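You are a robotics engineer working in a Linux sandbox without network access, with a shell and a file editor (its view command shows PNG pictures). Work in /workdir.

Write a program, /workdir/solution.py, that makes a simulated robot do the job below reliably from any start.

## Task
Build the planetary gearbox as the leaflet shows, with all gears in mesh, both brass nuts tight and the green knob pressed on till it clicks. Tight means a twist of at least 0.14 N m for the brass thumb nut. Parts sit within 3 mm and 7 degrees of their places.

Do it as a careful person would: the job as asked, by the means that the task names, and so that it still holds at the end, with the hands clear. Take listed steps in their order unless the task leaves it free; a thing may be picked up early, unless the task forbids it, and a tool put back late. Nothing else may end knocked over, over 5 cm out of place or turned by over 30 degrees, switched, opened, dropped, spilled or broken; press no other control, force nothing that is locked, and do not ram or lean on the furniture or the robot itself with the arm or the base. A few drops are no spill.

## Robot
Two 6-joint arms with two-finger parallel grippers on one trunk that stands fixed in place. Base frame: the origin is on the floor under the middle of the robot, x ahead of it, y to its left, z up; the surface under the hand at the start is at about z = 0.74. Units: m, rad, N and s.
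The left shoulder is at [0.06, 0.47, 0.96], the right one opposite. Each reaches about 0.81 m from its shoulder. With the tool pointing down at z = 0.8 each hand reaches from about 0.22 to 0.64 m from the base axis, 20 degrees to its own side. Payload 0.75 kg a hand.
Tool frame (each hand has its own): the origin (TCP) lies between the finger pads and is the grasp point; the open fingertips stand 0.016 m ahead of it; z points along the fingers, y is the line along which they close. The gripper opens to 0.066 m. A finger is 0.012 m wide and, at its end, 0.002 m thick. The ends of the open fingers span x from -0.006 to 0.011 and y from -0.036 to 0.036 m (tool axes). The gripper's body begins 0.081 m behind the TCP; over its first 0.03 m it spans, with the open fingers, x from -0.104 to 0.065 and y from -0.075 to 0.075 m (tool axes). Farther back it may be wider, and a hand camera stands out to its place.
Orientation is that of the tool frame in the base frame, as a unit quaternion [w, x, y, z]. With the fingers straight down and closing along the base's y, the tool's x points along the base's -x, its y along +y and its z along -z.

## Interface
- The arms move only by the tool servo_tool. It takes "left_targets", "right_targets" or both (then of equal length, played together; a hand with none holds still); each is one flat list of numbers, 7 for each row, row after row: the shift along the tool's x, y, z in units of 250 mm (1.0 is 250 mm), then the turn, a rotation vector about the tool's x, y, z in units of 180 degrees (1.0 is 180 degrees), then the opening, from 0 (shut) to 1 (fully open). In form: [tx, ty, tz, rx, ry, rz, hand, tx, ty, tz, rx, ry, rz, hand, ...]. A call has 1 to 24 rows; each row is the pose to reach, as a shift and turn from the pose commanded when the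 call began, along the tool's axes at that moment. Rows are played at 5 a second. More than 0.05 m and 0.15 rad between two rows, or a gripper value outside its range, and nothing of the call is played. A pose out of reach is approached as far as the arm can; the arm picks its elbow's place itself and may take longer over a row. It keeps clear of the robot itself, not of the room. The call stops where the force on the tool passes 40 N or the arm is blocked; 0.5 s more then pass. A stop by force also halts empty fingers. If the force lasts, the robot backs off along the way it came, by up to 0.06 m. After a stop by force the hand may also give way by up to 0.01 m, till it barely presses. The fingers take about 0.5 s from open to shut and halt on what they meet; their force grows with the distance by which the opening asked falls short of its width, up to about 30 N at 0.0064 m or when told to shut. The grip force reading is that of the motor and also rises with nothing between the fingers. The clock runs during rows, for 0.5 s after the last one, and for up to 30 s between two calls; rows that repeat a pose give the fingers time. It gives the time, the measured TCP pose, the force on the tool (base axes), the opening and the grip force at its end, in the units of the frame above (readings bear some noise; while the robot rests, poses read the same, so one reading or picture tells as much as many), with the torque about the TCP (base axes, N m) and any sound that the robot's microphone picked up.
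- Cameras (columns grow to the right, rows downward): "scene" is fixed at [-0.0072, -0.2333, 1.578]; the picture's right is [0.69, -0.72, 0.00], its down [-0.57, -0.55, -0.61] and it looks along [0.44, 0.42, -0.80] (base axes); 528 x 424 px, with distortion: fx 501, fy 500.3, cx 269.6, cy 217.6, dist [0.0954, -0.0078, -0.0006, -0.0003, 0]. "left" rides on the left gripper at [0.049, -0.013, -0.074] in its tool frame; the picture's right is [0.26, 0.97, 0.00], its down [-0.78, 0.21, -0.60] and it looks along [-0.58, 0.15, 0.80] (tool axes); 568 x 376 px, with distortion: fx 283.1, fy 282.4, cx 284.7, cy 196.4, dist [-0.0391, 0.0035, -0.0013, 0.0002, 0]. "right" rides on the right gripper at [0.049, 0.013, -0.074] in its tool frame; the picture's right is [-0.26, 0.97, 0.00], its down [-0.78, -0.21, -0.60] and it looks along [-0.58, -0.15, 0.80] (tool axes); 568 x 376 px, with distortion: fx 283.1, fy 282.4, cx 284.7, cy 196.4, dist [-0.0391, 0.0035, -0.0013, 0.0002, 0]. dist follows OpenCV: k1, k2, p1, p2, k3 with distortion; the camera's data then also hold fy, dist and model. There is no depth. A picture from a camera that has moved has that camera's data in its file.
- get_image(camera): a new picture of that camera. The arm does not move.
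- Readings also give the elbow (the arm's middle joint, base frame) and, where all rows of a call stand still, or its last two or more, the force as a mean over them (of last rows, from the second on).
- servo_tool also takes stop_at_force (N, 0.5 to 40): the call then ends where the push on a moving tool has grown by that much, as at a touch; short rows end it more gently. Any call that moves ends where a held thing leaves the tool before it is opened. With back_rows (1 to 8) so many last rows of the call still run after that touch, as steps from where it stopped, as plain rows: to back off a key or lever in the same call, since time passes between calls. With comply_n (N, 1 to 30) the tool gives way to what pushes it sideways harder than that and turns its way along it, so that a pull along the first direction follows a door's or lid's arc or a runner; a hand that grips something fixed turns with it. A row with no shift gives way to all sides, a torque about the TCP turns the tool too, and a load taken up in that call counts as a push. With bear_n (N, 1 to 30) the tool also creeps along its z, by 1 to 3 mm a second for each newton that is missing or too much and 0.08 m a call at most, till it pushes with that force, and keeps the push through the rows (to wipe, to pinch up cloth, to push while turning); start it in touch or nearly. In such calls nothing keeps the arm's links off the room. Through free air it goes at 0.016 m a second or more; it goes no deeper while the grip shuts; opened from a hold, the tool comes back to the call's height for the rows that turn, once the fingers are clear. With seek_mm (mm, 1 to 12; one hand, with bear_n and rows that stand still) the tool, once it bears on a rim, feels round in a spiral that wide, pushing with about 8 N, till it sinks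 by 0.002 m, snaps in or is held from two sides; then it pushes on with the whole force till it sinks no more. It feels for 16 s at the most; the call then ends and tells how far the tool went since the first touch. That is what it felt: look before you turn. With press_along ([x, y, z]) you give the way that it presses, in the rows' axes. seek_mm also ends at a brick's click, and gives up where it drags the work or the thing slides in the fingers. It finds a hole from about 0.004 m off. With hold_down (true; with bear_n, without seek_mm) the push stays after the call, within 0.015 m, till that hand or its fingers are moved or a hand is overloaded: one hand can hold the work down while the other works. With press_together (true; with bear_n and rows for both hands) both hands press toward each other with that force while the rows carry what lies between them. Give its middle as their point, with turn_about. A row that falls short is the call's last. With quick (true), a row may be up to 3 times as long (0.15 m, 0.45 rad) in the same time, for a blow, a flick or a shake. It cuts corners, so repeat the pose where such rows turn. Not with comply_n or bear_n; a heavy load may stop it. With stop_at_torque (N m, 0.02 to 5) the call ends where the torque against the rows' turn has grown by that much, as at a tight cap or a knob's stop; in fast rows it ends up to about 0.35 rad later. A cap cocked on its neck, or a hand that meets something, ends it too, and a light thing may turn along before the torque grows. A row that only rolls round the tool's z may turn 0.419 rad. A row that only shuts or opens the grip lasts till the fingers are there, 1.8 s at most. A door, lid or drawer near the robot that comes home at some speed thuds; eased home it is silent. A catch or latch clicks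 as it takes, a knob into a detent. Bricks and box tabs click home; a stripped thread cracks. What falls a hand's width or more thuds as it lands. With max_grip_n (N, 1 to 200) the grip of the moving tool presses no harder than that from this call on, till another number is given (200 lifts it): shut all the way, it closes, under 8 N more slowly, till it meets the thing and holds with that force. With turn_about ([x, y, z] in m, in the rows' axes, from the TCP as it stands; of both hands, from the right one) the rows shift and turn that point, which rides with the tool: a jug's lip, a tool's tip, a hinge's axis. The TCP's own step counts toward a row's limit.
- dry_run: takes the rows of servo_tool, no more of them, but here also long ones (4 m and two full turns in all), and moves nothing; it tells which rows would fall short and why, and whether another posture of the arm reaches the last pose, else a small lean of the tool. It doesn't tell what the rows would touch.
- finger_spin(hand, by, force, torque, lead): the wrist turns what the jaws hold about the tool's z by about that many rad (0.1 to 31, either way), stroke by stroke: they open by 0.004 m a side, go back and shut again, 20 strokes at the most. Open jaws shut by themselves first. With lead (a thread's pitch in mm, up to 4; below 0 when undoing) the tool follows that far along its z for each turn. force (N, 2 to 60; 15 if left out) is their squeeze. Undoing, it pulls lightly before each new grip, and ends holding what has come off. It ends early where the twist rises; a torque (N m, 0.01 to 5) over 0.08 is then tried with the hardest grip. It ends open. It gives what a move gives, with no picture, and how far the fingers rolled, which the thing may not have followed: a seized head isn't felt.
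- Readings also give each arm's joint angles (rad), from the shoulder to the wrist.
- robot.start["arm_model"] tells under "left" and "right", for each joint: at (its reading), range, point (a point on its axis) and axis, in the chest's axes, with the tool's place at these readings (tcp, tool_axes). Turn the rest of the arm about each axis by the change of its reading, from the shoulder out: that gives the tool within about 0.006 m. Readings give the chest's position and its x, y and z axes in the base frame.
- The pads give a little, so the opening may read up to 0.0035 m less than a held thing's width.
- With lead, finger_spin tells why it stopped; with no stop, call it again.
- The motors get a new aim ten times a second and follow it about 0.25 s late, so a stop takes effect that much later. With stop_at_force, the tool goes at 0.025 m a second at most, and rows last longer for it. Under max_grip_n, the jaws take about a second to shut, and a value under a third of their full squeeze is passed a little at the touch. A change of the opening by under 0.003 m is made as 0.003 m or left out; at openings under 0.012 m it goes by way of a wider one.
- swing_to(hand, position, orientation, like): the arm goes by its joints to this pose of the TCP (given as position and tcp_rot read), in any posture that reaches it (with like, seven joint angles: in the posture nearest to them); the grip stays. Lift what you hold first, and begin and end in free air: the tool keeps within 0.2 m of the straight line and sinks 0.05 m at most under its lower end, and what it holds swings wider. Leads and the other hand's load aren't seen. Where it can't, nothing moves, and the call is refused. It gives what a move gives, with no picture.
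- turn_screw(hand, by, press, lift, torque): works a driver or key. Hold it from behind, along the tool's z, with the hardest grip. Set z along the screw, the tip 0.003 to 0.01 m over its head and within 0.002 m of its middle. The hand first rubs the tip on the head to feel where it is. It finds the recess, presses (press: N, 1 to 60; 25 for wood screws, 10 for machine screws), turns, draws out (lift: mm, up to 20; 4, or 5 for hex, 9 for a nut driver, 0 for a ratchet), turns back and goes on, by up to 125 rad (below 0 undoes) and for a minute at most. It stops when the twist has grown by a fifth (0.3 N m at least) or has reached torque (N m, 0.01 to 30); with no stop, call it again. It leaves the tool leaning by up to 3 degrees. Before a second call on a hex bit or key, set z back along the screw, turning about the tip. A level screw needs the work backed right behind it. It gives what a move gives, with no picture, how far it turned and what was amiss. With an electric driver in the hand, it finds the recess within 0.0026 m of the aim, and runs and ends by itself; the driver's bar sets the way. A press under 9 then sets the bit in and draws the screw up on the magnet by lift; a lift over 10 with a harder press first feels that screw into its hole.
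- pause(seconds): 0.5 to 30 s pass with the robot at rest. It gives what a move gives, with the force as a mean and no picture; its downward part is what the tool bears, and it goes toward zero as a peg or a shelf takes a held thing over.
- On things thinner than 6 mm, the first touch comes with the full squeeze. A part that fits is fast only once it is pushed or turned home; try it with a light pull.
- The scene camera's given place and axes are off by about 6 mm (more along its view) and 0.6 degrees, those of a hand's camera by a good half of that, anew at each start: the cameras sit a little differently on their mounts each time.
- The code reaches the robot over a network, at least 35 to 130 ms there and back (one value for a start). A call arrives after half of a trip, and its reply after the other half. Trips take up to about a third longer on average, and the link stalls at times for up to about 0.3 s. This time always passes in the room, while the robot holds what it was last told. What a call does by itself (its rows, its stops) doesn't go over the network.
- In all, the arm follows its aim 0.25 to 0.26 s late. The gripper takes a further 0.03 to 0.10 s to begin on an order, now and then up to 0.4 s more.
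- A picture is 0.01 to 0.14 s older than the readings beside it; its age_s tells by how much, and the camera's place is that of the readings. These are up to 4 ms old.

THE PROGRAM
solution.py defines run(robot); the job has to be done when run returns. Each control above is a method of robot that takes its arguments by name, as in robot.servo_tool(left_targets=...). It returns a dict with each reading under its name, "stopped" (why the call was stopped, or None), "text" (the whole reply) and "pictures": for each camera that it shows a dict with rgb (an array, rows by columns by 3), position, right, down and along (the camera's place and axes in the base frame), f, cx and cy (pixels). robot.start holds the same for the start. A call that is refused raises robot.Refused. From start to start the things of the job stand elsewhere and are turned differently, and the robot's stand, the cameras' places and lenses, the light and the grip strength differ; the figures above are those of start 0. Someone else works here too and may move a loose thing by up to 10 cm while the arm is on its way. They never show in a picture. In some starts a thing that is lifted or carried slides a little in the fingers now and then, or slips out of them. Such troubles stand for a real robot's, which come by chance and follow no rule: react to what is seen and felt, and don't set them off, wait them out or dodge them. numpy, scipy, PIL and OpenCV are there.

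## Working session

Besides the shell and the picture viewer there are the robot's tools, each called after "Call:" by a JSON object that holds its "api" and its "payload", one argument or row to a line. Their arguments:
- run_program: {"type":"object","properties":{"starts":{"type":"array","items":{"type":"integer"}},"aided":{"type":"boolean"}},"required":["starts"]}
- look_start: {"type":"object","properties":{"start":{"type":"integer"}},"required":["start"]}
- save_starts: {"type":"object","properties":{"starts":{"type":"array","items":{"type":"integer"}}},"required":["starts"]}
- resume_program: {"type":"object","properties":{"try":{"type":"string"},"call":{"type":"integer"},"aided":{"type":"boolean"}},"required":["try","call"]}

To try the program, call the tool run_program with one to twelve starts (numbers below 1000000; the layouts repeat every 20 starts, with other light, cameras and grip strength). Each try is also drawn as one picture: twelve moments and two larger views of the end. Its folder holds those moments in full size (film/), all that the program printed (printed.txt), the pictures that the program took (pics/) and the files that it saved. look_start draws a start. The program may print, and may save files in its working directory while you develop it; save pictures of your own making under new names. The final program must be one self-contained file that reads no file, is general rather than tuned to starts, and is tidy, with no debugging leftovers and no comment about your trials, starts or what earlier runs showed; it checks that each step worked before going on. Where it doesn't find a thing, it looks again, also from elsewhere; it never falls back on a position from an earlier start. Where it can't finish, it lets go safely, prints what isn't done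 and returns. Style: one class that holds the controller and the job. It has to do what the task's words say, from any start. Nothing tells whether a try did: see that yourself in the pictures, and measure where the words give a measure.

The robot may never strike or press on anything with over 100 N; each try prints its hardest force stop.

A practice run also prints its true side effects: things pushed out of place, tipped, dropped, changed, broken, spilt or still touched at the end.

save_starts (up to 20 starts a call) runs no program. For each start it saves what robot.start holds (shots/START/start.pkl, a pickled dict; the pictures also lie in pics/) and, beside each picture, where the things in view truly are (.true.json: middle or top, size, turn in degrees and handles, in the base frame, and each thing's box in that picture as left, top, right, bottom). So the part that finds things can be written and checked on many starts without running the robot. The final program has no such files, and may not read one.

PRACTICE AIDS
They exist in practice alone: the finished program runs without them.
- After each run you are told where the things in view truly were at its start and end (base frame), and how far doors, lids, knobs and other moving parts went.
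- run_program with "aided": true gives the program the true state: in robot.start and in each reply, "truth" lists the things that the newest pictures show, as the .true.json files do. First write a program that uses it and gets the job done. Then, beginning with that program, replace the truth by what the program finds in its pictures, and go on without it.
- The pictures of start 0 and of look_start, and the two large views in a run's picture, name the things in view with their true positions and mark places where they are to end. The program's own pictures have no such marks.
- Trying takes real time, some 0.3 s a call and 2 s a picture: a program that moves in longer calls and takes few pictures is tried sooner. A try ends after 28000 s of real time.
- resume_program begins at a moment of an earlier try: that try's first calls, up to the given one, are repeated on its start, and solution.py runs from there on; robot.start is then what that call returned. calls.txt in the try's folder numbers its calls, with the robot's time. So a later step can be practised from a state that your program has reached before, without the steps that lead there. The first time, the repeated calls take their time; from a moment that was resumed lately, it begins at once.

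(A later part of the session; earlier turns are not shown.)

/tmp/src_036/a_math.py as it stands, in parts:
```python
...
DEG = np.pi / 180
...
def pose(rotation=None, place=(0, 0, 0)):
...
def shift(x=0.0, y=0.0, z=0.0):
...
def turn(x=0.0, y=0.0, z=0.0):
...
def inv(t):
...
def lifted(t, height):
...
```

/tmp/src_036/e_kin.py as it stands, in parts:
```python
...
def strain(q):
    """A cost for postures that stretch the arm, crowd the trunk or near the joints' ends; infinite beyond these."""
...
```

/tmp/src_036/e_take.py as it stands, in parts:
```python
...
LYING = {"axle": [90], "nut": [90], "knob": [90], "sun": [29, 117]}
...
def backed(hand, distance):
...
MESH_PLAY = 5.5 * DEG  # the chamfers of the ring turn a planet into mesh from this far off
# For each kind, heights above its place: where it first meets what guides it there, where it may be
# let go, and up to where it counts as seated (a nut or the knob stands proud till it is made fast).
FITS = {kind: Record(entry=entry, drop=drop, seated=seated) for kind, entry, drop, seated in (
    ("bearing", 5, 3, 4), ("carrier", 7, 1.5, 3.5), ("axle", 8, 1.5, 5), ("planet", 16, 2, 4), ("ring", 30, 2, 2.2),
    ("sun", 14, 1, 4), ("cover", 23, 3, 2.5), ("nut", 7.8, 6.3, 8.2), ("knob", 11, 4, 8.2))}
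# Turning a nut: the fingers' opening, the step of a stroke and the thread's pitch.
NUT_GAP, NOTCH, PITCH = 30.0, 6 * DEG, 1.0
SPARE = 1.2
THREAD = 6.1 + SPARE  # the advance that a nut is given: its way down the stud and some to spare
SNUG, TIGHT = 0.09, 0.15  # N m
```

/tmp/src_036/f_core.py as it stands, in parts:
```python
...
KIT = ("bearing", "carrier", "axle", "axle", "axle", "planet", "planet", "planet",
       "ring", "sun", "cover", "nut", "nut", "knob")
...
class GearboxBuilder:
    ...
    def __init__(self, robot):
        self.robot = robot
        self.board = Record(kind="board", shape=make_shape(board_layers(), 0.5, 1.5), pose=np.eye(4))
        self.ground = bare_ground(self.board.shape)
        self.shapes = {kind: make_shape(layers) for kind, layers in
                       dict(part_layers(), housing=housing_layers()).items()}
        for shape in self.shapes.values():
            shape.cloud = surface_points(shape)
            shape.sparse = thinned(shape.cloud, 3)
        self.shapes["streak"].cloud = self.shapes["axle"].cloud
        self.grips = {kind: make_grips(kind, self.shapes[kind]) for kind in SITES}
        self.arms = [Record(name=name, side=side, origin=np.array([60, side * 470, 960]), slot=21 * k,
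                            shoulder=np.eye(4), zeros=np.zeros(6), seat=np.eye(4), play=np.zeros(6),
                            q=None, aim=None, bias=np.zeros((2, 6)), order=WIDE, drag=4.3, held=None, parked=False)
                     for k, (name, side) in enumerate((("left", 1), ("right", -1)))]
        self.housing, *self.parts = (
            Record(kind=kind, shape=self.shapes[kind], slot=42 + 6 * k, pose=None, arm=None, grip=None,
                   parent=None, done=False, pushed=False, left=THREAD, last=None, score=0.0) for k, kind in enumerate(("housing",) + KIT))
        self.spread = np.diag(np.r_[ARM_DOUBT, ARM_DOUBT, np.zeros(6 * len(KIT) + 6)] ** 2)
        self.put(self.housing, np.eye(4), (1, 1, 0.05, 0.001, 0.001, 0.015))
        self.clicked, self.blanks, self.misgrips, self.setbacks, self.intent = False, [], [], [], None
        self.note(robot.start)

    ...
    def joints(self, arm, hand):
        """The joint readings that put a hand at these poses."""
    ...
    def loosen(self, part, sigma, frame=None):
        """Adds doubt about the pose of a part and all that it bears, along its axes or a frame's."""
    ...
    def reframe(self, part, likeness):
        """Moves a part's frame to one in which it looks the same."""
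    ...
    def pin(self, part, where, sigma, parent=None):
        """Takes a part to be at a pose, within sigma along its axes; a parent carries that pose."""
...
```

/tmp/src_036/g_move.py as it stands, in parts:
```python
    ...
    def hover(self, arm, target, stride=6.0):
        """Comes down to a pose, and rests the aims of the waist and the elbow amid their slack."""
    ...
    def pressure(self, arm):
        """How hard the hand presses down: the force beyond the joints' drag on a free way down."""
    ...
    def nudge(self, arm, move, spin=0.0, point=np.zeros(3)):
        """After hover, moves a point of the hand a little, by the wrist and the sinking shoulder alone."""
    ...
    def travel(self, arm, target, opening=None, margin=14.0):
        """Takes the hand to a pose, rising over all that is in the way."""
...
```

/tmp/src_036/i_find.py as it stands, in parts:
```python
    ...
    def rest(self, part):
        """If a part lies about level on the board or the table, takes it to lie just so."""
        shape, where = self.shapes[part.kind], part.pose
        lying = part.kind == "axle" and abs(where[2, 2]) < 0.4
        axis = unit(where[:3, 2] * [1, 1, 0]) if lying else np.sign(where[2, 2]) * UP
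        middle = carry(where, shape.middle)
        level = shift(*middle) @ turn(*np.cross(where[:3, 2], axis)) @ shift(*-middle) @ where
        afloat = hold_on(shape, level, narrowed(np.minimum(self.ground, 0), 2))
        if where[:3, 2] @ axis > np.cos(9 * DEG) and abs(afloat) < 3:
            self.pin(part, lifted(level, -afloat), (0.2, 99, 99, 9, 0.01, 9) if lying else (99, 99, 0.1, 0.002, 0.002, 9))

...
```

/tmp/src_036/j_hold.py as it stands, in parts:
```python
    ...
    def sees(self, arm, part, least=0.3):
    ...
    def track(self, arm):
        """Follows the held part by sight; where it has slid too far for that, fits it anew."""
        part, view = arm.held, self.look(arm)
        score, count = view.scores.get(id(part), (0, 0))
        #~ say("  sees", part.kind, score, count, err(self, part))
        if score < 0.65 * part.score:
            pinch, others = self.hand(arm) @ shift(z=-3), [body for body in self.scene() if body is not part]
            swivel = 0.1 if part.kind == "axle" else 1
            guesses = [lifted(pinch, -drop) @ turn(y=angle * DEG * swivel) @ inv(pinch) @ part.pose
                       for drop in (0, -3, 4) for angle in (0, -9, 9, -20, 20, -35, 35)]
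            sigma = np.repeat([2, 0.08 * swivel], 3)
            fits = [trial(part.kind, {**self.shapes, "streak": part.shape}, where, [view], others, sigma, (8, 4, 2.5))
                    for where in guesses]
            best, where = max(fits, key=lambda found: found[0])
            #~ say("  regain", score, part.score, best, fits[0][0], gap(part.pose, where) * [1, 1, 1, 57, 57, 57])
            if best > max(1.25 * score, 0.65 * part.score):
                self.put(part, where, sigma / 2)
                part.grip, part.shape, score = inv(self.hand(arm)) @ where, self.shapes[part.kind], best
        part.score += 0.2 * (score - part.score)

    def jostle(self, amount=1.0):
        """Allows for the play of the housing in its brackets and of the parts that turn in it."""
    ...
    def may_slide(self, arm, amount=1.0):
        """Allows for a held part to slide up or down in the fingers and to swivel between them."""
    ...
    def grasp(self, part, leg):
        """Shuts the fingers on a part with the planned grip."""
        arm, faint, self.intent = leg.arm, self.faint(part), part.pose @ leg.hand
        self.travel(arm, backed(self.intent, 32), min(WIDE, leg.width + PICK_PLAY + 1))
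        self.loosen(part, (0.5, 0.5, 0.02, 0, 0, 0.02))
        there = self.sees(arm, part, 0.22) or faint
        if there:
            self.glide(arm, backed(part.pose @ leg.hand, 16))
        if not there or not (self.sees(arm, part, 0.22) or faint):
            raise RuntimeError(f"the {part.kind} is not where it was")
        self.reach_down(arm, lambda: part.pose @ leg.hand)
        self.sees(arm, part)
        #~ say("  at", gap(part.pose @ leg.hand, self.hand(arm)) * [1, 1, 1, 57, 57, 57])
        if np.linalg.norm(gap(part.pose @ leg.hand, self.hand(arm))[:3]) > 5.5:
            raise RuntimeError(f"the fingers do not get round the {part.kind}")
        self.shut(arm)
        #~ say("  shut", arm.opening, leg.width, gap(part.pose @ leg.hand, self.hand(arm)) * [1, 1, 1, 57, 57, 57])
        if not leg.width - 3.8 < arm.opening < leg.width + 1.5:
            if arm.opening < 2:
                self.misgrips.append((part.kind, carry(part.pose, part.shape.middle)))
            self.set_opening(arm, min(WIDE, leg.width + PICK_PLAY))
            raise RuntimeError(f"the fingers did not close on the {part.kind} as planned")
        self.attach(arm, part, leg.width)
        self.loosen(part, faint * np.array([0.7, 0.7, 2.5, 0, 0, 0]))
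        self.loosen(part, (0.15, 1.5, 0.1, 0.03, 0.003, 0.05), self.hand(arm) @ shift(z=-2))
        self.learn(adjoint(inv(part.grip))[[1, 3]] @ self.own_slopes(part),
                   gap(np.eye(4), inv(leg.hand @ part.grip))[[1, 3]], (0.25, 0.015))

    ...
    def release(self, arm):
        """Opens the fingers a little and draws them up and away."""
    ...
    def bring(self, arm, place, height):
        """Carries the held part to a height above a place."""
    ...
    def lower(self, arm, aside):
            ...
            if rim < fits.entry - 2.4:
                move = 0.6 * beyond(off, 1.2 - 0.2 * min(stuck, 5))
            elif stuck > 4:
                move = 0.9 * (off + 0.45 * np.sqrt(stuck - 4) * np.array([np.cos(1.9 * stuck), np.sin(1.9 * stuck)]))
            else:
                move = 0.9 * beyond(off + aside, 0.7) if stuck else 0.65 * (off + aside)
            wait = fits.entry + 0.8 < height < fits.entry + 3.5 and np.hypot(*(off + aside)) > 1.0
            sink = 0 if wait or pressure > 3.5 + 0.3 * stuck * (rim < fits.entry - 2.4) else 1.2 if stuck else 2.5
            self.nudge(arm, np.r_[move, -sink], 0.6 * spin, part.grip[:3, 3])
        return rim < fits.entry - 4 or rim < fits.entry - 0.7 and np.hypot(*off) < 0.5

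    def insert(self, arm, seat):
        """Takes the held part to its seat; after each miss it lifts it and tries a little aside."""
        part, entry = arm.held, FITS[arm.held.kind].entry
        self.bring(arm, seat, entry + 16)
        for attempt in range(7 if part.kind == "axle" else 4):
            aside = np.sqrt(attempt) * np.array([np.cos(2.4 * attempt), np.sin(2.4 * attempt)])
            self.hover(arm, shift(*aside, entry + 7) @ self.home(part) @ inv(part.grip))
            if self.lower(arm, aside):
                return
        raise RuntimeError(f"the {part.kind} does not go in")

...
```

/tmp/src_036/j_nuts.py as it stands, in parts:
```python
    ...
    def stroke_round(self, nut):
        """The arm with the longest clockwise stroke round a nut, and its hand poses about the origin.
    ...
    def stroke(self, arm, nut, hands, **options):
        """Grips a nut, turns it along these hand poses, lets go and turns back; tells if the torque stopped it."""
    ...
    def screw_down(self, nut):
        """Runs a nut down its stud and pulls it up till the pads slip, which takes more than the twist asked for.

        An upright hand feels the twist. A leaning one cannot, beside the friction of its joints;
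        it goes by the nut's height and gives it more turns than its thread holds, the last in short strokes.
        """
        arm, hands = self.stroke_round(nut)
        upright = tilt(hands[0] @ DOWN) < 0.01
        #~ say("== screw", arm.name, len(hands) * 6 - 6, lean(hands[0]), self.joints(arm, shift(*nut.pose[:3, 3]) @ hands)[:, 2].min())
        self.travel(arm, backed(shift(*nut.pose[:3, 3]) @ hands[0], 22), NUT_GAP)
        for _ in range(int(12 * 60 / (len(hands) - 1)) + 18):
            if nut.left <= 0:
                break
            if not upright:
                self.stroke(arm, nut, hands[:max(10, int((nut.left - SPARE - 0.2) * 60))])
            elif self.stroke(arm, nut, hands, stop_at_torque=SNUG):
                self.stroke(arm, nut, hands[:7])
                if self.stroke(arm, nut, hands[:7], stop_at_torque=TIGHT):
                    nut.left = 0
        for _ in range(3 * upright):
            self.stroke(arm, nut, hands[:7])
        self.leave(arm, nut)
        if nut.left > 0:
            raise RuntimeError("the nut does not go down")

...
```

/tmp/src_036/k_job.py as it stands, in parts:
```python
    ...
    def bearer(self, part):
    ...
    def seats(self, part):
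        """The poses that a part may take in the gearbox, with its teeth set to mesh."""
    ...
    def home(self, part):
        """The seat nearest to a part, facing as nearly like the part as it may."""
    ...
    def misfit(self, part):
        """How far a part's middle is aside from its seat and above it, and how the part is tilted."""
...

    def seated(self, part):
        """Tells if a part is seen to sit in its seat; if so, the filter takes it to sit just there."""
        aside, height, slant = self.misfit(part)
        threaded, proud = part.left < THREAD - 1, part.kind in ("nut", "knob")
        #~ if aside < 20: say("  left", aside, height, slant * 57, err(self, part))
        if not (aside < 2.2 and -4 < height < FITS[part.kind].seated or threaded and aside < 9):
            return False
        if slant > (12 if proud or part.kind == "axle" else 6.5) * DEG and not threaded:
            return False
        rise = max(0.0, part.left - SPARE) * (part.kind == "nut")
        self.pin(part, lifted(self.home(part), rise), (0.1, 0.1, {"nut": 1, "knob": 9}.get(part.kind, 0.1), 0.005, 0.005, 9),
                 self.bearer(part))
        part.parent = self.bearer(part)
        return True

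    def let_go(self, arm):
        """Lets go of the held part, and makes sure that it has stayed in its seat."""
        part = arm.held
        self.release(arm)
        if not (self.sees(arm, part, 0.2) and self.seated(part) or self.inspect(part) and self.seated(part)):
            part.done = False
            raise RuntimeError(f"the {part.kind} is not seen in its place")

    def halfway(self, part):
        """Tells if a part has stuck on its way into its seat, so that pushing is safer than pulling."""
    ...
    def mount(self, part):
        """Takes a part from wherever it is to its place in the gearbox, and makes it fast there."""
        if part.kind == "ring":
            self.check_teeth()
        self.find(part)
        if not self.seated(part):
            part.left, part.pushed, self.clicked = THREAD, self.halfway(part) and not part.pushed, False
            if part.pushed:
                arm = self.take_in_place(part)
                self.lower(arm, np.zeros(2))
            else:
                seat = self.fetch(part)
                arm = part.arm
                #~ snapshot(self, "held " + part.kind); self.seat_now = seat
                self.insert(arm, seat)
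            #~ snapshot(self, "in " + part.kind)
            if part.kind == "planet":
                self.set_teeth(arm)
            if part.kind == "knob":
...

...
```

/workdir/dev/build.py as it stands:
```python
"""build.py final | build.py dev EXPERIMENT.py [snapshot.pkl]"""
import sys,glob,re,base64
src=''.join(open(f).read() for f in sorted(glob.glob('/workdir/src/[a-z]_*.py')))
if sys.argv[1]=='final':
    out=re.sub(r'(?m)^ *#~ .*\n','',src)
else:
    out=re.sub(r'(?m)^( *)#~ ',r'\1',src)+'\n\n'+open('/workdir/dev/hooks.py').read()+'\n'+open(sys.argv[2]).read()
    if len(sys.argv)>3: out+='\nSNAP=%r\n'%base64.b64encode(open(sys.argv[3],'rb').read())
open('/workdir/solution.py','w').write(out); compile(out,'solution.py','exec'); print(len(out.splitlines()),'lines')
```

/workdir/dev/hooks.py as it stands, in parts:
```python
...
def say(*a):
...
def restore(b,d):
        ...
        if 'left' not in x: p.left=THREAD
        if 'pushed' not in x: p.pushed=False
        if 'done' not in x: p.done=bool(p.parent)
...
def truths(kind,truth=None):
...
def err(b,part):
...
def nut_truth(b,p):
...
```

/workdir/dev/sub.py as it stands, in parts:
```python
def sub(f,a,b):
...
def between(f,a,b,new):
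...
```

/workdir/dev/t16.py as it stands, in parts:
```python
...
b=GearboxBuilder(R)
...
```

```bash
cd /workdir; PYTHONPATH=dev:$PYTHONPATH python - <<'EOF'
from sub import *
between('k_job.py','    def seated(self, part):','    def let_go(','''    def seated(self, part):
        """Tells if a part is seen to sit in its seat; if so, the filter takes it to sit just there."""
        (aside, height, slant), fits = self.misfit(part), FITS[part.kind]
        #~ if aside < 20: say("  left", aside, height, slant * 57, err(self, part))
        threaded = part.left < THREAD - 1.5 and aside < 9
        if not (threaded or aside < fits.aside and -4.5 < height < fits.seated and slant < fits.slant):
            return False
        rise = max(0.0, part.left - SPARE) * (part.kind == "nut")
        self.loosen(part, (aside, aside, abs(height - rise), slant, slant, 0))
        self.pin(part, lifted(self.home(part), rise), (0.1, 0.1, 9 if part.kind == "knob" else 0.1, 0.005, 0.005, 9),
                 self.bearer(part))
        self.loosen(part, (0, 0, 0.5 * (part.kind == "nut"), 0, 0, 0))
        part.parent = self.bearer(part)
        return True

''')
between('e_take.py','# For each kind, heights above its place','# Turning a nut','''# For each kind, heights above its place: where it first meets what guides it there, where it may be
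# let go, and up to where it counts as seated (a nut or the knob stands proud till it is made fast);
# then how far aside and how tilted it may seem at that height, where it can only be in its place.
FITS = {kind: Record(entry=entry, drop=drop, seated=seated, aside=aside, slant=slant * DEG)
        for kind, entry, drop, seated, aside, slant in (
            ("bearing", 5, 3, 4, 3, 6.5), ("carrier", 7, 1.5, 3.5, 4, 6.5), ("axle", 8, 1.5, 5, 7, 30),
            ("planet", 16, 2, 4, 5, 10), ("ring", 30, 2, 2.2, 4, 6.5), ("sun", 14, 1, 4, 4, 8),
            ("cover", 23, 3, 2.5, 4, 6.5), ("nut", 7.8, 6.3, 9.5, 3.5, 14), ("knob", 11, 4, 8.2, 3.5, 12))}
''')
sub('k_job.py','''        aside, height, slant = self.misfit(part)
        return aside < 3 and slant < 12 * DEG and FITS[part.kind].seated < height < FITS[part.kind].entry - 1
''','''        (aside, height, slant), fits = self.misfit(part), FITS[part.kind]
        if part.kind == "nut":  # one that has caught its thread would lift the whole gearbox
            return aside < 5 and height < 12 and slant < 25 * DEG
        return not part.pushed and aside < 3 and slant < 12 * DEG and fits.seated < height < fits.entry - 1
''')
sub('k_job.py','''        if not self.seated(part):
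            part.left, part.pushed, self.clicked = THREAD, self.halfway(part) and not part.pushed, False
''','''        if part.idling or not self.seated(part):
            part.left, part.pushed, part.idling, self.clicked = THREAD, self.halfway(part), False, False
''')
sub('f_core.py','''parent=None, done=False, pushed=False, left=THREAD, last=None, score=0.0) for k, kind in enumerate(("housing",) + KIT))''','''parent=None, done=False, pushed=False, idling=False, left=THREAD, last=None, score=0.0)
            for k, kind in enumerate(("housing",) + KIT))''')
sub('dev/hooks.py','''        if 'pushed' not in x''','''        if 'idling' not in x: p.idling=False
        if 'pushed' not in x''')
sub('j_nuts.py','''        for _ in range(int(12 * 60 / (len(hands) - 1)) + 18):
            if nut.left <= 0:
                break
''','''        for count in range(int(12 * 60 / (len(hands) - 1)) + 18):
            nut.idling = count * (len(hands) - 1) > 3.5 * 60 and nut.left > THREAD - 1
            if nut.left <= 0 or nut.idling:
                break
''')
sub('j_nuts.py','for _ in range(3 * upright):','for _ in range(3 * (upright and nut.left <= 0)):')
sub('j_hold.py','''        if score < 0.65 * part.score:
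''','''        if score < max(0.65 * part.score, 0.4 * (part.kind != "axle")):
''')
sub('j_hold.py','self.loosen(part, (0.5, 0.5, 0.02, 0, 0, 0.02))','self.loosen(part, (0.5, 0.5, 0.02, 0, 0, 0.02), shift(*part.pose[:3, 3]))')
sub('j_hold.py','''            self.nudge(arm, np.r_[move, -sink], 0.6 * spin, part.grip[:3, 3])
        return rim < fits.entry - 4 or rim < fits.entry - 0.7 and np.hypot(*off) < 0.5
''','''            if self.nudge(arm, np.r_[move, -sink], 0.6 * spin, part.grip[:3, 3]):
                return False
        if part.kind == "nut":  # it may have caught its thread, and must not be pulled then
            return np.hypot(*off) < 2.5 and rim < fits.entry + 3
        return rim < fits.entry - 4 or rim < fits.entry - 0.7 and np.hypot(*off) < 0.5
''')
sub('j_hold.py','''            self.hover(arm, shift(*aside, entry + 7) @ self.home(part) @ inv(part.grip))
''','''            above = shift(*aside, entry + 7) @ self.home(part) @ inv(part.grip)
            if strain(self.joints(arm, above)) > 2.5:
                break
            self.hover(arm, above)
''')
between('i_find.py','        shape, where = self.shapes[part.kind], part.pose\n        lying','        axis = unit','''        lying = 90 in LYING.get(part.kind, []) and abs(part.pose[2, 2]) < 0.4
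        if lying:
            self.reframe(part, turn(z=np.arctan2(part.pose[2, 1], part.pose[2, 0])))
        shape, where = self.shapes[part.kind], part.pose
''')
EOF
cat > dev/e_nut3.py <<'EOF'
def experiment(b):
    arm=[a for a in b.arms if a.held][0]; part=arm.held; OFF=np.array([float(x) for x in "1.3 0.8".split()])
    b.bring(arm,min(b.seats(part),key=lambda s:strain(b.joints(arm,s@inv(part.grip)))),24)
    b.hover(arm,shift(*OFF,15)@b.home(part)@inv(part.grip)); stuck=0
    for _ in range(14):
        b.jostle(.3); b.may_slide(arm,.3); b.track(arm); off=b.home(part)[:3,3]-part.pose[:3,3]; P=b.pressure(arm)
        say('in',off,P); stuck+=P>1.8
        if stuck>2: break
        b.nudge(arm,np.r_[.65*(off[:2]+OFF),0 if 8.6<-off[2]<11.3 and np.hypot(*(off[:2]+OFF))>.7 else -1.5],0,part.grip[:3,3])
    say([t for t in truths('housing')]); b.release(arm); b.sees(arm,part); say(b.seated(part),nut_truth(b,part))
    arm,hands=b.stroke_round(part); b.travel(arm, backed(shift(*part.pose[:3, 3]) @ hands[0], 22), NUT_GAP)
    for _ in range(4): b.stroke(arm,part,hands)
EOF
python dev/snap.py 036_start103 "held nut:1"; python dev/build.py dev dev/e_nut3.py /tmp/snap.pkl; grep "== nut\|place" runs/036_start103/said.txt | tail -8
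```

```text
036_start103 call 823
2387 lines
[438]   place 0.15 True [ 0.27 -0.04 25.91] 15.20
[497]   place 0.24 True [ 0.35 -0.61 17.92] 24.75
[537]   place 0.97 True [ 0.31 -0.28 40.95] -25.04
[577] == nut left 15.00 0.25 True [-0.15 -0.63  6.09]
[589]   place 0.15 True [  0.36 -62.03  53.21] 14.32
[811] == nut left 35.00 0.72 True [ 1.03 -1.    6.45]
[823]   place 0.36 True [-0.59 62.96 53.34] 35.70
[1041]   place 0.27 True [-0.92 -0.04 56.57] 25.11
```

```bash
cd /workdir; python dev/snap.py 036_start103 "held nut:0"; python dev/build.py dev dev/e_nut3.py /tmp/snap.pkl
```

```text
036_start103 call 589
2387 lines
```

Call:
{"api": "resume_program", "payload": {
  "try": "036_start103",
  "call": 589,
  "aided": true
}}

```text
start 103: the program ran to its end; ended at 1097 s after 84 calls; force stops 0; side effects: none; picture: runs/037_start103/film.png
truly, at the start (base frame, m): black ball bearing middle [0.295, 0.188, 0.752], turned -175.0 degrees; teal planet carrier middle [0.341, 0.35, 0.76], turned 6.0 degrees; steel planet axle middle [0.369, 0.176, 0.764], turned 114.0 degrees; orange planet gear middle [0.285, 0.026, 0.753], turned -158.0 degrees; steel planet axle middle [0.387, 0.248, 0.764], turned 117.0 degrees; orange planet gear middle [0.395, -0.105, 0.759], turned -90.0 degrees; steel planet axle middle [0.374, 0.408, 0.752], turned -31.0 degrees; orange planet gear middle [0.28, -0.123, 0.747], turned -153.0 degrees; grey ring gear middle [0.511, 0.342, 0.759], turned 85.0 degrees; yellow sun gear middle [0.373, -0.276, 0.763], turned -112.0 degrees; white gearbox cover middle [0.492, -0.125, 0.758], turned -90.0 degrees; brass thumb nut middle [0.374, -0.042, 0.758], turned 99.0 degrees; brass thumb nut middle [0.342, -0.149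, 0.758], turned -13.0 degrees; green drive knob middle [0.282, -0.203, 0.747], turned 146.0 degrees; black gearbox housing middle [0.43, 0.07, 0.779], turned -90.0 degrees; gearbox kit board middle [0.43, 0.07, 0.75], turned -90.0 degrees
truly, at the end (base frame, m): black ball bearing middle [0.43, 0.071, 0.762], turned 30.0 degrees; teal planet carrier middle [0.425, 0.076, 0.767], turned 40.0 degrees; steel planet axle middle [0.411, 0.093, 0.78], turned -85.0 degrees; orange planet gear middle [0.46, 0.076, 0.783], turned 25.0 degrees; orange planet gear middle [0.42, 0.043, 0.783], turned 23.0 degrees; steel planet axle middle [0.42, 0.043, 0.78], turned 121.0 degrees; orange planet gear middle [0.411, 0.093, 0.783], turned 115.0 degrees; grey ring gear middle [0.43, 0.071, 0.783], turned 90.0 degrees; yellow sun gear middle [0.43, 0.071, 0.792], turned 161.0 degrees; white gearbox cover middle [0.43, 0.071, 0.796], turned -90.0 degrees; brass thumb nut middle [0.43, 0.008, 0.81], turned 32.0 degrees; green drive knob middle [0.282, -0.203, 0.747], turned 146.0 degrees; black gearbox housing middle [0.43, 0.07, 0.779], turned -90.0 degrees; gearbox kit board middle [0.43, 0.07, 0.75], turned -90.0 degrees; leaflet middle [0.715, 0.024, 0.873], turned -79.0 degrees
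calls 84 cpu 12 MB 164
```

```bash
cd /workdir; cat runs/037*/said.txt | tr -s ' ' | cut -c1-200
```

```text
[4] sees nut 0.67 99 err [-0. -0.6 1.1] true [ 0. -61. 75.] tilt 1/1
[6] sees nut 0.68 97 err [-0.2 -0.7 1. ] true [ 2. -61. 67.] tilt 0/2
[6] in [ -1.39 -0.35 -14.59] 0.30
[8] sees nut 0.68 97 err [-0.3 -0.4 0.9] true [ 2. -61. 65.] tilt 0/2
[8] in [ -1.25 -0.59 -12.46] -2.30
[10] sees nut 0.67 98 err [-0.2 -0.8 1.5] true [ 2. -61. 64.] tilt 1/2
[10] in [ -1.39 -0.19 -12.08] -1.19
[12] sees nut 0.67 100 err [ 0.4 -0.3 1.5] true [ 0. -62. 61.] tilt 0/2
[12] in [ 0.02 0.47 -9.07] -2.69
[14] sees nut 0.66 98 err [ 0.1 -0.3 1.7] true [ 1. -61. 61.] tilt 1/2
[14] in [-0.73 -0.43 -9.27] -3.99
[16] sees nut 0.66 96 err [-0.2 -0.3 1.1] true [ 1. -62. 61.] tilt 1/2
[16] in [-0.32 0.73 -8.71] -0.79
[18] sees nut 0.62 103 err [-0.5 -1.1 1.6] true [ 1. -61. 59.] tilt 1/0
[18] in [ 0.01 0.53 -7.21] -4.06
[20] sees nut 0.63 100 err [-0.4 -1.1 1.5] true [ 1. -61. 59.] tilt 1/0
[20] in [-0.07 0.51 -7.06] 0.19
[22] sees nut 0.64 100 err [-0.4 -1. 1.5] true [ 1. -61. 59.] tilt 2/0
[22] in [-0.13 0.55 -7.06] -0.37
[24] sees nut 0.61 102 err [-0.5 -1.1 1.6] true [ 1. -61. 59.] tilt 2/0
[24] in [-0.16 0.59 -7.2 ] 0.25
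[26] sees nut 0.63 102 err [-0.4 -0.1 1.5] true [ 1. -62. 59.] tilt 2/0
[26] in [-0.28 0.56 -7.09] 3.00
[28] sees nut 0.64 103 err [-0.4 0. 1.5] true [ 1. -62. 59.] tilt 3/0
[28] in [-0.31 0.48 -7.1 ] 3.58
[30] sees nut 0.66 102 err [-0.3 -0. 1.5] true [ 1. -62. 59.] tilt 3/0
[30] in [-0.44 0.48 -7.09] 4.08
[30] [{'name': 'black gearbox housing', 'centre': [0.431, 0.07, 0.779], 'size': [0.15, 0.112, 0.054], 'yaw': -90.0, 'tilt': 0, 'foot_top_z': [0.752, 0.806], 'at': array([ 1., 0., 27.])}]
[34] sees nut 0.72 92 err [-0.6 0. 1. ] true [ 1. -62. 59.] tilt 2/0
[34] left 0.59 6.53 1.98 err [-0.6 0. 1. ] true [ 1. -62. 59.] tilt 2/0
[34] True true [ 1. -62. 59.] yaw 176.0 tilt 0
[39] sees nut 0.55 111 err [-0.1 0.7 0.2] true [ 1. -62. 59.] tilt 0/0
[40] reach [0.74 0.52] 5.49 0.06
[41] reach [ 0.2 -0.33] 2.35 -0.87
[42] reach [ 0.1 -0.05] 1.77 -0.60
[43] reach [ 0.64 -1.72] -1.73 -1.31
[44] reach [-0.53 0.69] -1.85 -2.01
[45] reach [0.18 0.28] 8.18 0.28
[46] reach [-0.02 0.49] 5.79 -0.20
[47] reach [ 0.59 -0.6 ] -0.17 -2.91
[50] stroke 126 19.40 0.13 2 [-1.5 -1.2 -0.9] 7.30 5.81 true [ 0. -62. 59.] yaw 50.0 tilt 0
[54] sees nut 0.65 127 err [ 0.3 0.4 -0.2] true [ 0. -62. 59.] tilt 0/0
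[55] reach [0.02 1.31] 9.20 0.37
[56] reach [ 1. -1.29] 3.26 -2.17
[57] reach [0.26 0.27] 1.20 -3.25
[58] reach [-0.26 0.66] 1.46 -2.63
[59] reach [-1.19 1.21] 1.67 -1.14
[60] reach [ 0.51 -0.45] -0.45 -2.02
[63] stroke 126 19.20 -0.28 3 [-0.8 -0.1 0. ] 6.95 5.41 true [ 0. -61. 60.] yaw -76.0 tilt 1
[67] sees nut 0.64 124 err [-0.1 0.4 -0.3] true [ 0. -62. 59.] tilt 0/0
[68] reach [-0.86 0.43] 8.71 -0.02
[69] reach [0.03 0.74] 5.62 -0.67
[70] reach [ 0.83 -0.18] 1.50 -1.28
[71] reach [-0.59 0.21] 0.59 -1.46
[74] stroke 126 19.20 -0.23 3 [-0.7 0.4 -0. ] 6.60 5.23 true [ 0. -61. 59.] yaw 158.0 tilt 1
[78] sees nut 0.62 128 err [-0.3 0.3 0.4] true [ 0. -62. 58.] tilt 0/0
[81] stroke 126 19.20 -0.24 3 [-0.8 0.3 -0.6] 6.25 4.92 true [ 0. -61. 58.] yaw 32.0 tilt 0
```

```bash
cd /workdir; sed -i 's/"1.3 0.8"/"2.2 1.0"/; s/say(\[t for t in truths(.housing.)\]); //' dev/e_nut3.py; python dev/build.py dev dev/e_nut3.py /tmp/snap.pkl
```

```text
2387 lines
```

Call:
{"api": "resume_program", "payload": {
  "try": "036_start103",
  "call": 589,
  "aided": true
}}

```text
start 103: the program ran to its end; ended at 1107 s after 88 calls; force stops 0; side effects: none; picture: runs/038_start103/film.png
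truly, at the start (base frame, m): black ball bearing middle [0.295, 0.188, 0.752], turned -175.0 degrees; teal planet carrier middle [0.341, 0.35, 0.76], turned 6.0 degrees; steel planet axle middle [0.369, 0.176, 0.764], turned 114.0 degrees; orange planet gear middle [0.285, 0.026, 0.753], turned -158.0 degrees; steel planet axle middle [0.387, 0.248, 0.764], turned 117.0 degrees; orange planet gear middle [0.395, -0.105, 0.759], turned -90.0 degrees; steel planet axle middle [0.374, 0.408, 0.752], turned -31.0 degrees; orange planet gear middle [0.28, -0.123, 0.747], turned -153.0 degrees; grey ring gear middle [0.511, 0.342, 0.759], turned 85.0 degrees; yellow sun gear middle [0.373, -0.276, 0.763], turned -112.0 degrees; white gearbox cover middle [0.492, -0.125, 0.758], turned -90.0 degrees; brass thumb nut middle [0.374, -0.042, 0.758], turned 99.0 degrees; brass thumb nut middle [0.342, -0.149, 0.758], turned -13.0 degrees; green drive knob middle [0.282, -0.203, 0.747], turned 146.0 degrees; black gearbox housing middle [0.43, 0.07, 0.779], turned -90.0 degrees; gearbox kit board middle [0.43, 0.07, 0.75], turned -90.0 degrees
truly, at the end (base frame, m): teal planet carrier middle [0.425, 0.077, 0.767], turned 40.0 degrees; steel planet axle middle [0.411, 0.094, 0.78], turned -86.0 degrees; orange planet gear middle [0.46, 0.076, 0.783], turned 25.0 degrees; orange planet gear middle [0.42, 0.043, 0.783], turned 25.0 degrees; steel planet axle middle [0.42, 0.043, 0.78], turned 121.0 degrees; orange planet gear middle [0.411, 0.094, 0.783], turned 116.0 degrees; grey ring gear middle [0.43, 0.071, 0.783], turned 90.0 degrees; yellow sun gear middle [0.43, 0.071, 0.792], turned 160.0 degrees; white gearbox cover middle [0.43, 0.07, 0.796], turned -90.0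 degrees; brass thumb nut middle [0.429, 0.008, 0.81], turned 32.0 degrees; green drive knob middle [0.282, -0.203, 0.747], turned 146.0 degrees; black gearbox housing middle [0.43, 0.07, 0.779], turned -90.0 degrees; gearbox kit board middle [0.43, 0.07, 0.75], turned -90.0 degrees; leaflet middle [0.715, 0.024, 0.873], turned -79.0 degrees
calls 88 cpu 11 MB 161
```

```bash
cd /workdir; cat runs/038*/said.txt | tr -s ' ' | cut -c1-200 | grep -v reach
```

```text
[4] sees nut 0.70 97 err [ 0.1 -0.1 1.3] true [ -1. -61. 73.] tilt 1/1
[6] sees nut 0.68 97 err [ 0.3 -0.1 1.6] true [ 1. -61. 64.] tilt 1/2
[6] in [ -0.9 -0.96 -12.15] -1.47
[8] sees nut 0.63 95 err [ 0. -0.8 1.1] true [ 3. -62. 65.] tilt 1/2
[8] in [ -2.61 0.82 -12.68] -0.40
[10] sees nut 0.62 97 err [-0. 0.1 1.6] true [ 3. -62. 64.] tilt 1/2
[10] in [ -2.5 -0.1 -12.14] -0.97
[12] sees nut 0.64 92 err [-0.3 -0.4 1.2] true [ 3. -61. 64.] tilt 1/2
[12] in [ -2.24 -0.62 -11.84] -0.74
[14] sees nut 0.59 96 err [ 0.3 -0.3 1.5] true [ 3. -61. 63.] tilt 1/2
[14] in [ -2.76 -0.75 -11.05] 0.34
[16] sees nut 0.63 91 err [-0.5 -0.7 1.2] true [ 3. -60. 60.] tilt 1/2
[16] in [-2.01 -1.39 -7.83] -1.94
[18] sees nut 0.59 97 err [0.5 0.2 1.2] true [ 3. -62. 60.] tilt 1/2
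[18] in [-2.92 -0.24 -7.77] 0.12
[20] sees nut 0.61 96 err [ 0.5 -0.7 1.1] true [ 3. -61. 60.] tilt 1/2
[20] in [-2.87 -0.39 -7.65] 0.59
[22] sees nut 0.62 96 err [ 0.3 -0.7 1. ] true [ 3. -61. 60.] tilt 1/2
[22] in [-2.7 -0.43 -7.57] 2.67
[24] sees nut 0.59 96 err [ 0.4 -0.8 1. ] true [ 3. -61. 60.] tilt 1/2
[24] in [-2.7 -0.31 -7.56] 1.02
[26] sees nut 0.60 94 err [ 0.3 -0.8 0.9] true [ 3. -61. 60.] tilt 1/2
[26] in [-2.67 -0.34 -7.54] 2.69
[28] sees nut 0.62 92 err [ 0.1 -0.2 0.9] true [ 3. -61. 60.] tilt 1/2
[28] in [-2.37 -1. -7.54] 5.84
[32] sees nut 0.76 82 err [-0.5 0.3 0.7] true [ 4. -61. 60.] tilt 2/4
[32] left 3.11 7.25 1.75 err [-0.5 0.3 0.7] true [ 4. -61. 60.] tilt 2/4
[32] True true [ 4. -61. 60.] yaw 176.0 tilt 4
[37] sees nut 0.31 131 err [-2.8 -1. 1.4] true [ 4. -61. 60.] tilt 0/4
[44] stroke 126 19.40 -0.14 3 [-1.4 2.1 -2. ] 7.30 7.94 true [ 0. -62. 59.] yaw 52.0 tilt 0
[48] sees nut 0.63 120 err [0.4 0. 0.3] true [ 0. -62. 59.] tilt 0/0
[55] stroke 126 19.20 -0.24 3 [-1.1 0.8 0.6] 8.39 5.85 true [ 0. -61. 61.] yaw -73.0 tilt 1
[59] sees nut 0.64 124 err [ 0.2 0.3 -0.2] true [ 0. -62. 59.] tilt 0/0
[72] stroke 126 19.20 0.16 2 [-0.9 -0.6 -0.9] 8.04 5.39 true [ 0. -61. 59.] yaw 159.0 tilt 0
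[76] sees nut 0.62 122 err [-0.2 0.5 0.3] true [ 0. -62. 58.] tilt 0/0
[85] stroke 126 19.20 -0.21 3 [-0.6 0.4 0.1] 7.69 4.91 true [ 0. -61. 60.] yaw 32.0 tilt 1
```

```bash
cd /workdir; for r in 101 103 110 111 112 113 115; do echo "=== $r"; grep "teeth" runs/036_start$r/said.txt | tr -s ' ' | cut -c1-100 | awk '{printf "%s | ", $0} END{print ""}' | sed 's/teeth //g' | cut -c1-900; done; grep -h "  left" runs/036_start1{03,10,11,12,13,15}/said.txt | tr -s ' ' | awk '{if ($3>1.2 || $4>2 || $4<-2|| $5>5) print}' | cut -c1-120
```

```text
=== 101
[397] -0.00 -2.89 [] -0.36 | [399] -0.00 -1.71 [] -0.09 | [441] 0.12 3.36 [-0.37] -0.01 | [443] 0.13 1.15 [-0.38] 0.20 | [487] 0.28 -1.86 [-0.73 -0.95] 0.80 | [496] [ 0.17 0.43 -0.06] | 
=== 103
[297] -0.00 1.24 [] -0.47 | [351] 2.23 -1.38 [-6.69] 2.82 | [353] 2.66 -4.53 [-7.99] 2.30 | [355] 2.90 -4.58 [-8.7] 1.98 | [357] 3.19 -3.13 [-9.57] 1.72 | [359] 1.24 -0.41 [-3.71] 1.47 | [361] 1.38 -1.47 [-4.13] 1.21 | [363] 0.61 -2.06 [-1.84] 1.21 | [412] 0.47 -0.18 [-0.69 -2.14] 0.20 | [421] [ 0.71 -0.45 0.57] | 
=== 110
[369] -0.00 -5.47 [] -0.63 | [371] -0.00 4.56 [] 1.30 | [373] -0.00 0.45 [] 0.02 | [415] -1.39 0.36 [4.17] -0.43 | [417] -0.44 -2.70 [1.33] 0.08 | [419] 1.74 -5.46 [-5.22] -0.17 | [421] 1.45 -1.52 [-4.34] 0.58 | [423] 1.64 -2.11 [-4.93] -0.63 | [425] 2.05 -2.73 [-6.15] -0.38 | [427] 0.11 -1.04 [-0.32] 1.05 | [477] -0.76 -0.53 [2.1 2.46] 2.84 | [479] -0.76 0.96 [2.38 2.16] 3.70 | [481] -0.99 1.14 [3.28 2.64] 4.09 | [483] -0.74 1.26 [2.59 1.82] 4.32 | [485] -0.72 1.22 [2.77 1.58] 4.72 | [494] [ 2.86 -0.31 2.56] | 
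=== 111
[317] -0.00 -1.74 [] 0.63 | [392] 0.70 1.28 [-2.1] -0.08 | [438] -0.53 1.58 [-1.01 4.19] 0.06 | [446] [-1.12 3.84 1.12] | 
=== 112
[734] -0.00 -0.48 [] 0.52 | [782] -1.28 1.72 [3.83] 0.59 | [784] -1.44 3.14 [4.33] 1.12 | [786] -1.32 1.35 [3.95] 1.42 | [788] -1.66 4.39 [4.97] 3.01 | [790] -1.58 4.19 [4.74] 2.87 | [792] -1.36 2.78 [4.09] 0.81 | [794] -1.36 0.61 [4.08] -0.24 | [796] 1.66 -6.15 [-4.97] 0.73 | [846] 0.11 0.36 [-2.98 2.32] 2.33 | [855] [-2.06 3.28 3.73] | 
=== 113
[295] -0.00 0.08 [] 1.65 | [341] 0.31 0.95 [-0.94] 0.25 | [410] -1.87 -0.78 [4.74 6.49] 0.20 | [412] -1.95 3.29 [5.41 6.31] -0.50 | [414] -1.76 2.26 [4.79 5.79] -0.29 | [416] -1.70 0.59 [4.74 5.45] -0.37 | [418] -1.68 2.98 [4.55 5.54] -0.19 | [420] -1.57 1.82 [4.55 4.9 ] -0.95 | [422] 0.36 -1.40 [-0.86 -1.31] 0.45 | [431] [-3.52 -3.1 1.74] | 
=== 115
[361] -0.00 1.02 [] 0.86 | [419] -1.58 5.39 [4.73] 1.27 | [421] -0.40 -2.01 [1.2] 0.43 | [491] 0.75 1.79 [-0.24 -4.25] 0.70 | [493] 0.69 -1.41 [-0.09 -4.08] 0.41 | [501] [ 0.16 -2.83 -2.17] | 
[92] left 0.31 2.07 1.40 err [-0.4 0.1 2. ] true [ 0. 0. 10.] tilt 1/0
[613] left 0.54 5.89 1.63 err [-0.8 -0.6 0.3] true [ 1. -62. 59.] tilt 2/0
[850] left 0.33 5.12 0.65 err [-0.1 -0.2 -0.3] true [ 0. 62. 59.] tilt 1/0
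[1072] left 0.97 -0.79 6.30 err [-0.4 -0.5 -1.2] true [ 0. 1. 60.] tilt 7/0
[94] left 0.78 2.37 3.49 err [ 0.6 -0.7 2.4] true [ 0. 0. 10.] tilt 3/0
[730] left 0.47 5.91 3.11 err [-0.4 0.4 0.5] true [ 1. 62. 59.] tilt 3/0
[966] left 0.24 6.42 2.60 err [-0.2 -0.7 0.9] true [ 0. -61. 59.] tilt 3/0
[229] left 0.43 -2.26 2.38 err [ 0.2 -0.9 -2.3] true [-26. -15. 28.] tilt 2/0
[713] left 0.31 4.24 3.10 err [-0. -0.2 -1.2] true [ 1. -62. 59.] tilt 3/0
[962] left 0.26 4.93 4.71 err [ 0.1 0.2 -0.6] true [ 0. 62. 59.] tilt 5/0
[1183] left 0.79 -2.90 2.31 err [-0. 0.1 -2.8] true [ 0. 0. 60.] tilt 2/0
[607] left 0.93 4.59 1.39 err [0.4 0.8 4.4] true [-28. 9. 28.] tilt 1/0
[646] left 1.30 -2.17 5.57 err [ 0.2 -1. -2.5] true [22. 21. 28.] tilt 6/0
[738] left 1.25 -0.57 0.57 err [-0.3 -0.6 -0.4] true [-30. 8. 31.] tilt 1/0
[1045] left 0.88 4.81 0.61 err [ 0.1 -1.5 -0.6] true [ 0. -61. 59.] tilt 1/0
[1275] left 0.50 5.87 5.05 err [ 0.1 -0.9 0.5] true [ 1. 63. 59.] tilt 5/0
[756] left 2.25 2.49 0.11 err [-1. -0.7 -3. ] true [ 0. 62. 59.] tilt 0/0
[761] left 0.31 5.86 3.45 err [-1.6 0.3 0.4] true [ 0. 62. 59.] tilt 4/0
[946] left 0.70 4.80 2.28 err [ 0.2 -0.4 -0.8] true [ 0. -62. 59.] tilt 2/0
[1207] left 0.46 -3.06 1.95 err [-0.4 -0.2 -2.8] true [ 0. 1. 60.] tilt 4/0
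[771] left 0.64 6.32 6.31 err [ 0.6 -0.6 0.8] true [ 0. 62. 59.] tilt 6/0
[959] left 0.70 5.80 2.82 err [ 0.2 -0.4 0.2] true [ 0. -62. 59.] tilt 3/0
[1254] left 0.83 -3.56 1.15 err [-0.2 0.4 -3.7] true [ 0. -1. 60.] tilt 1/0
```

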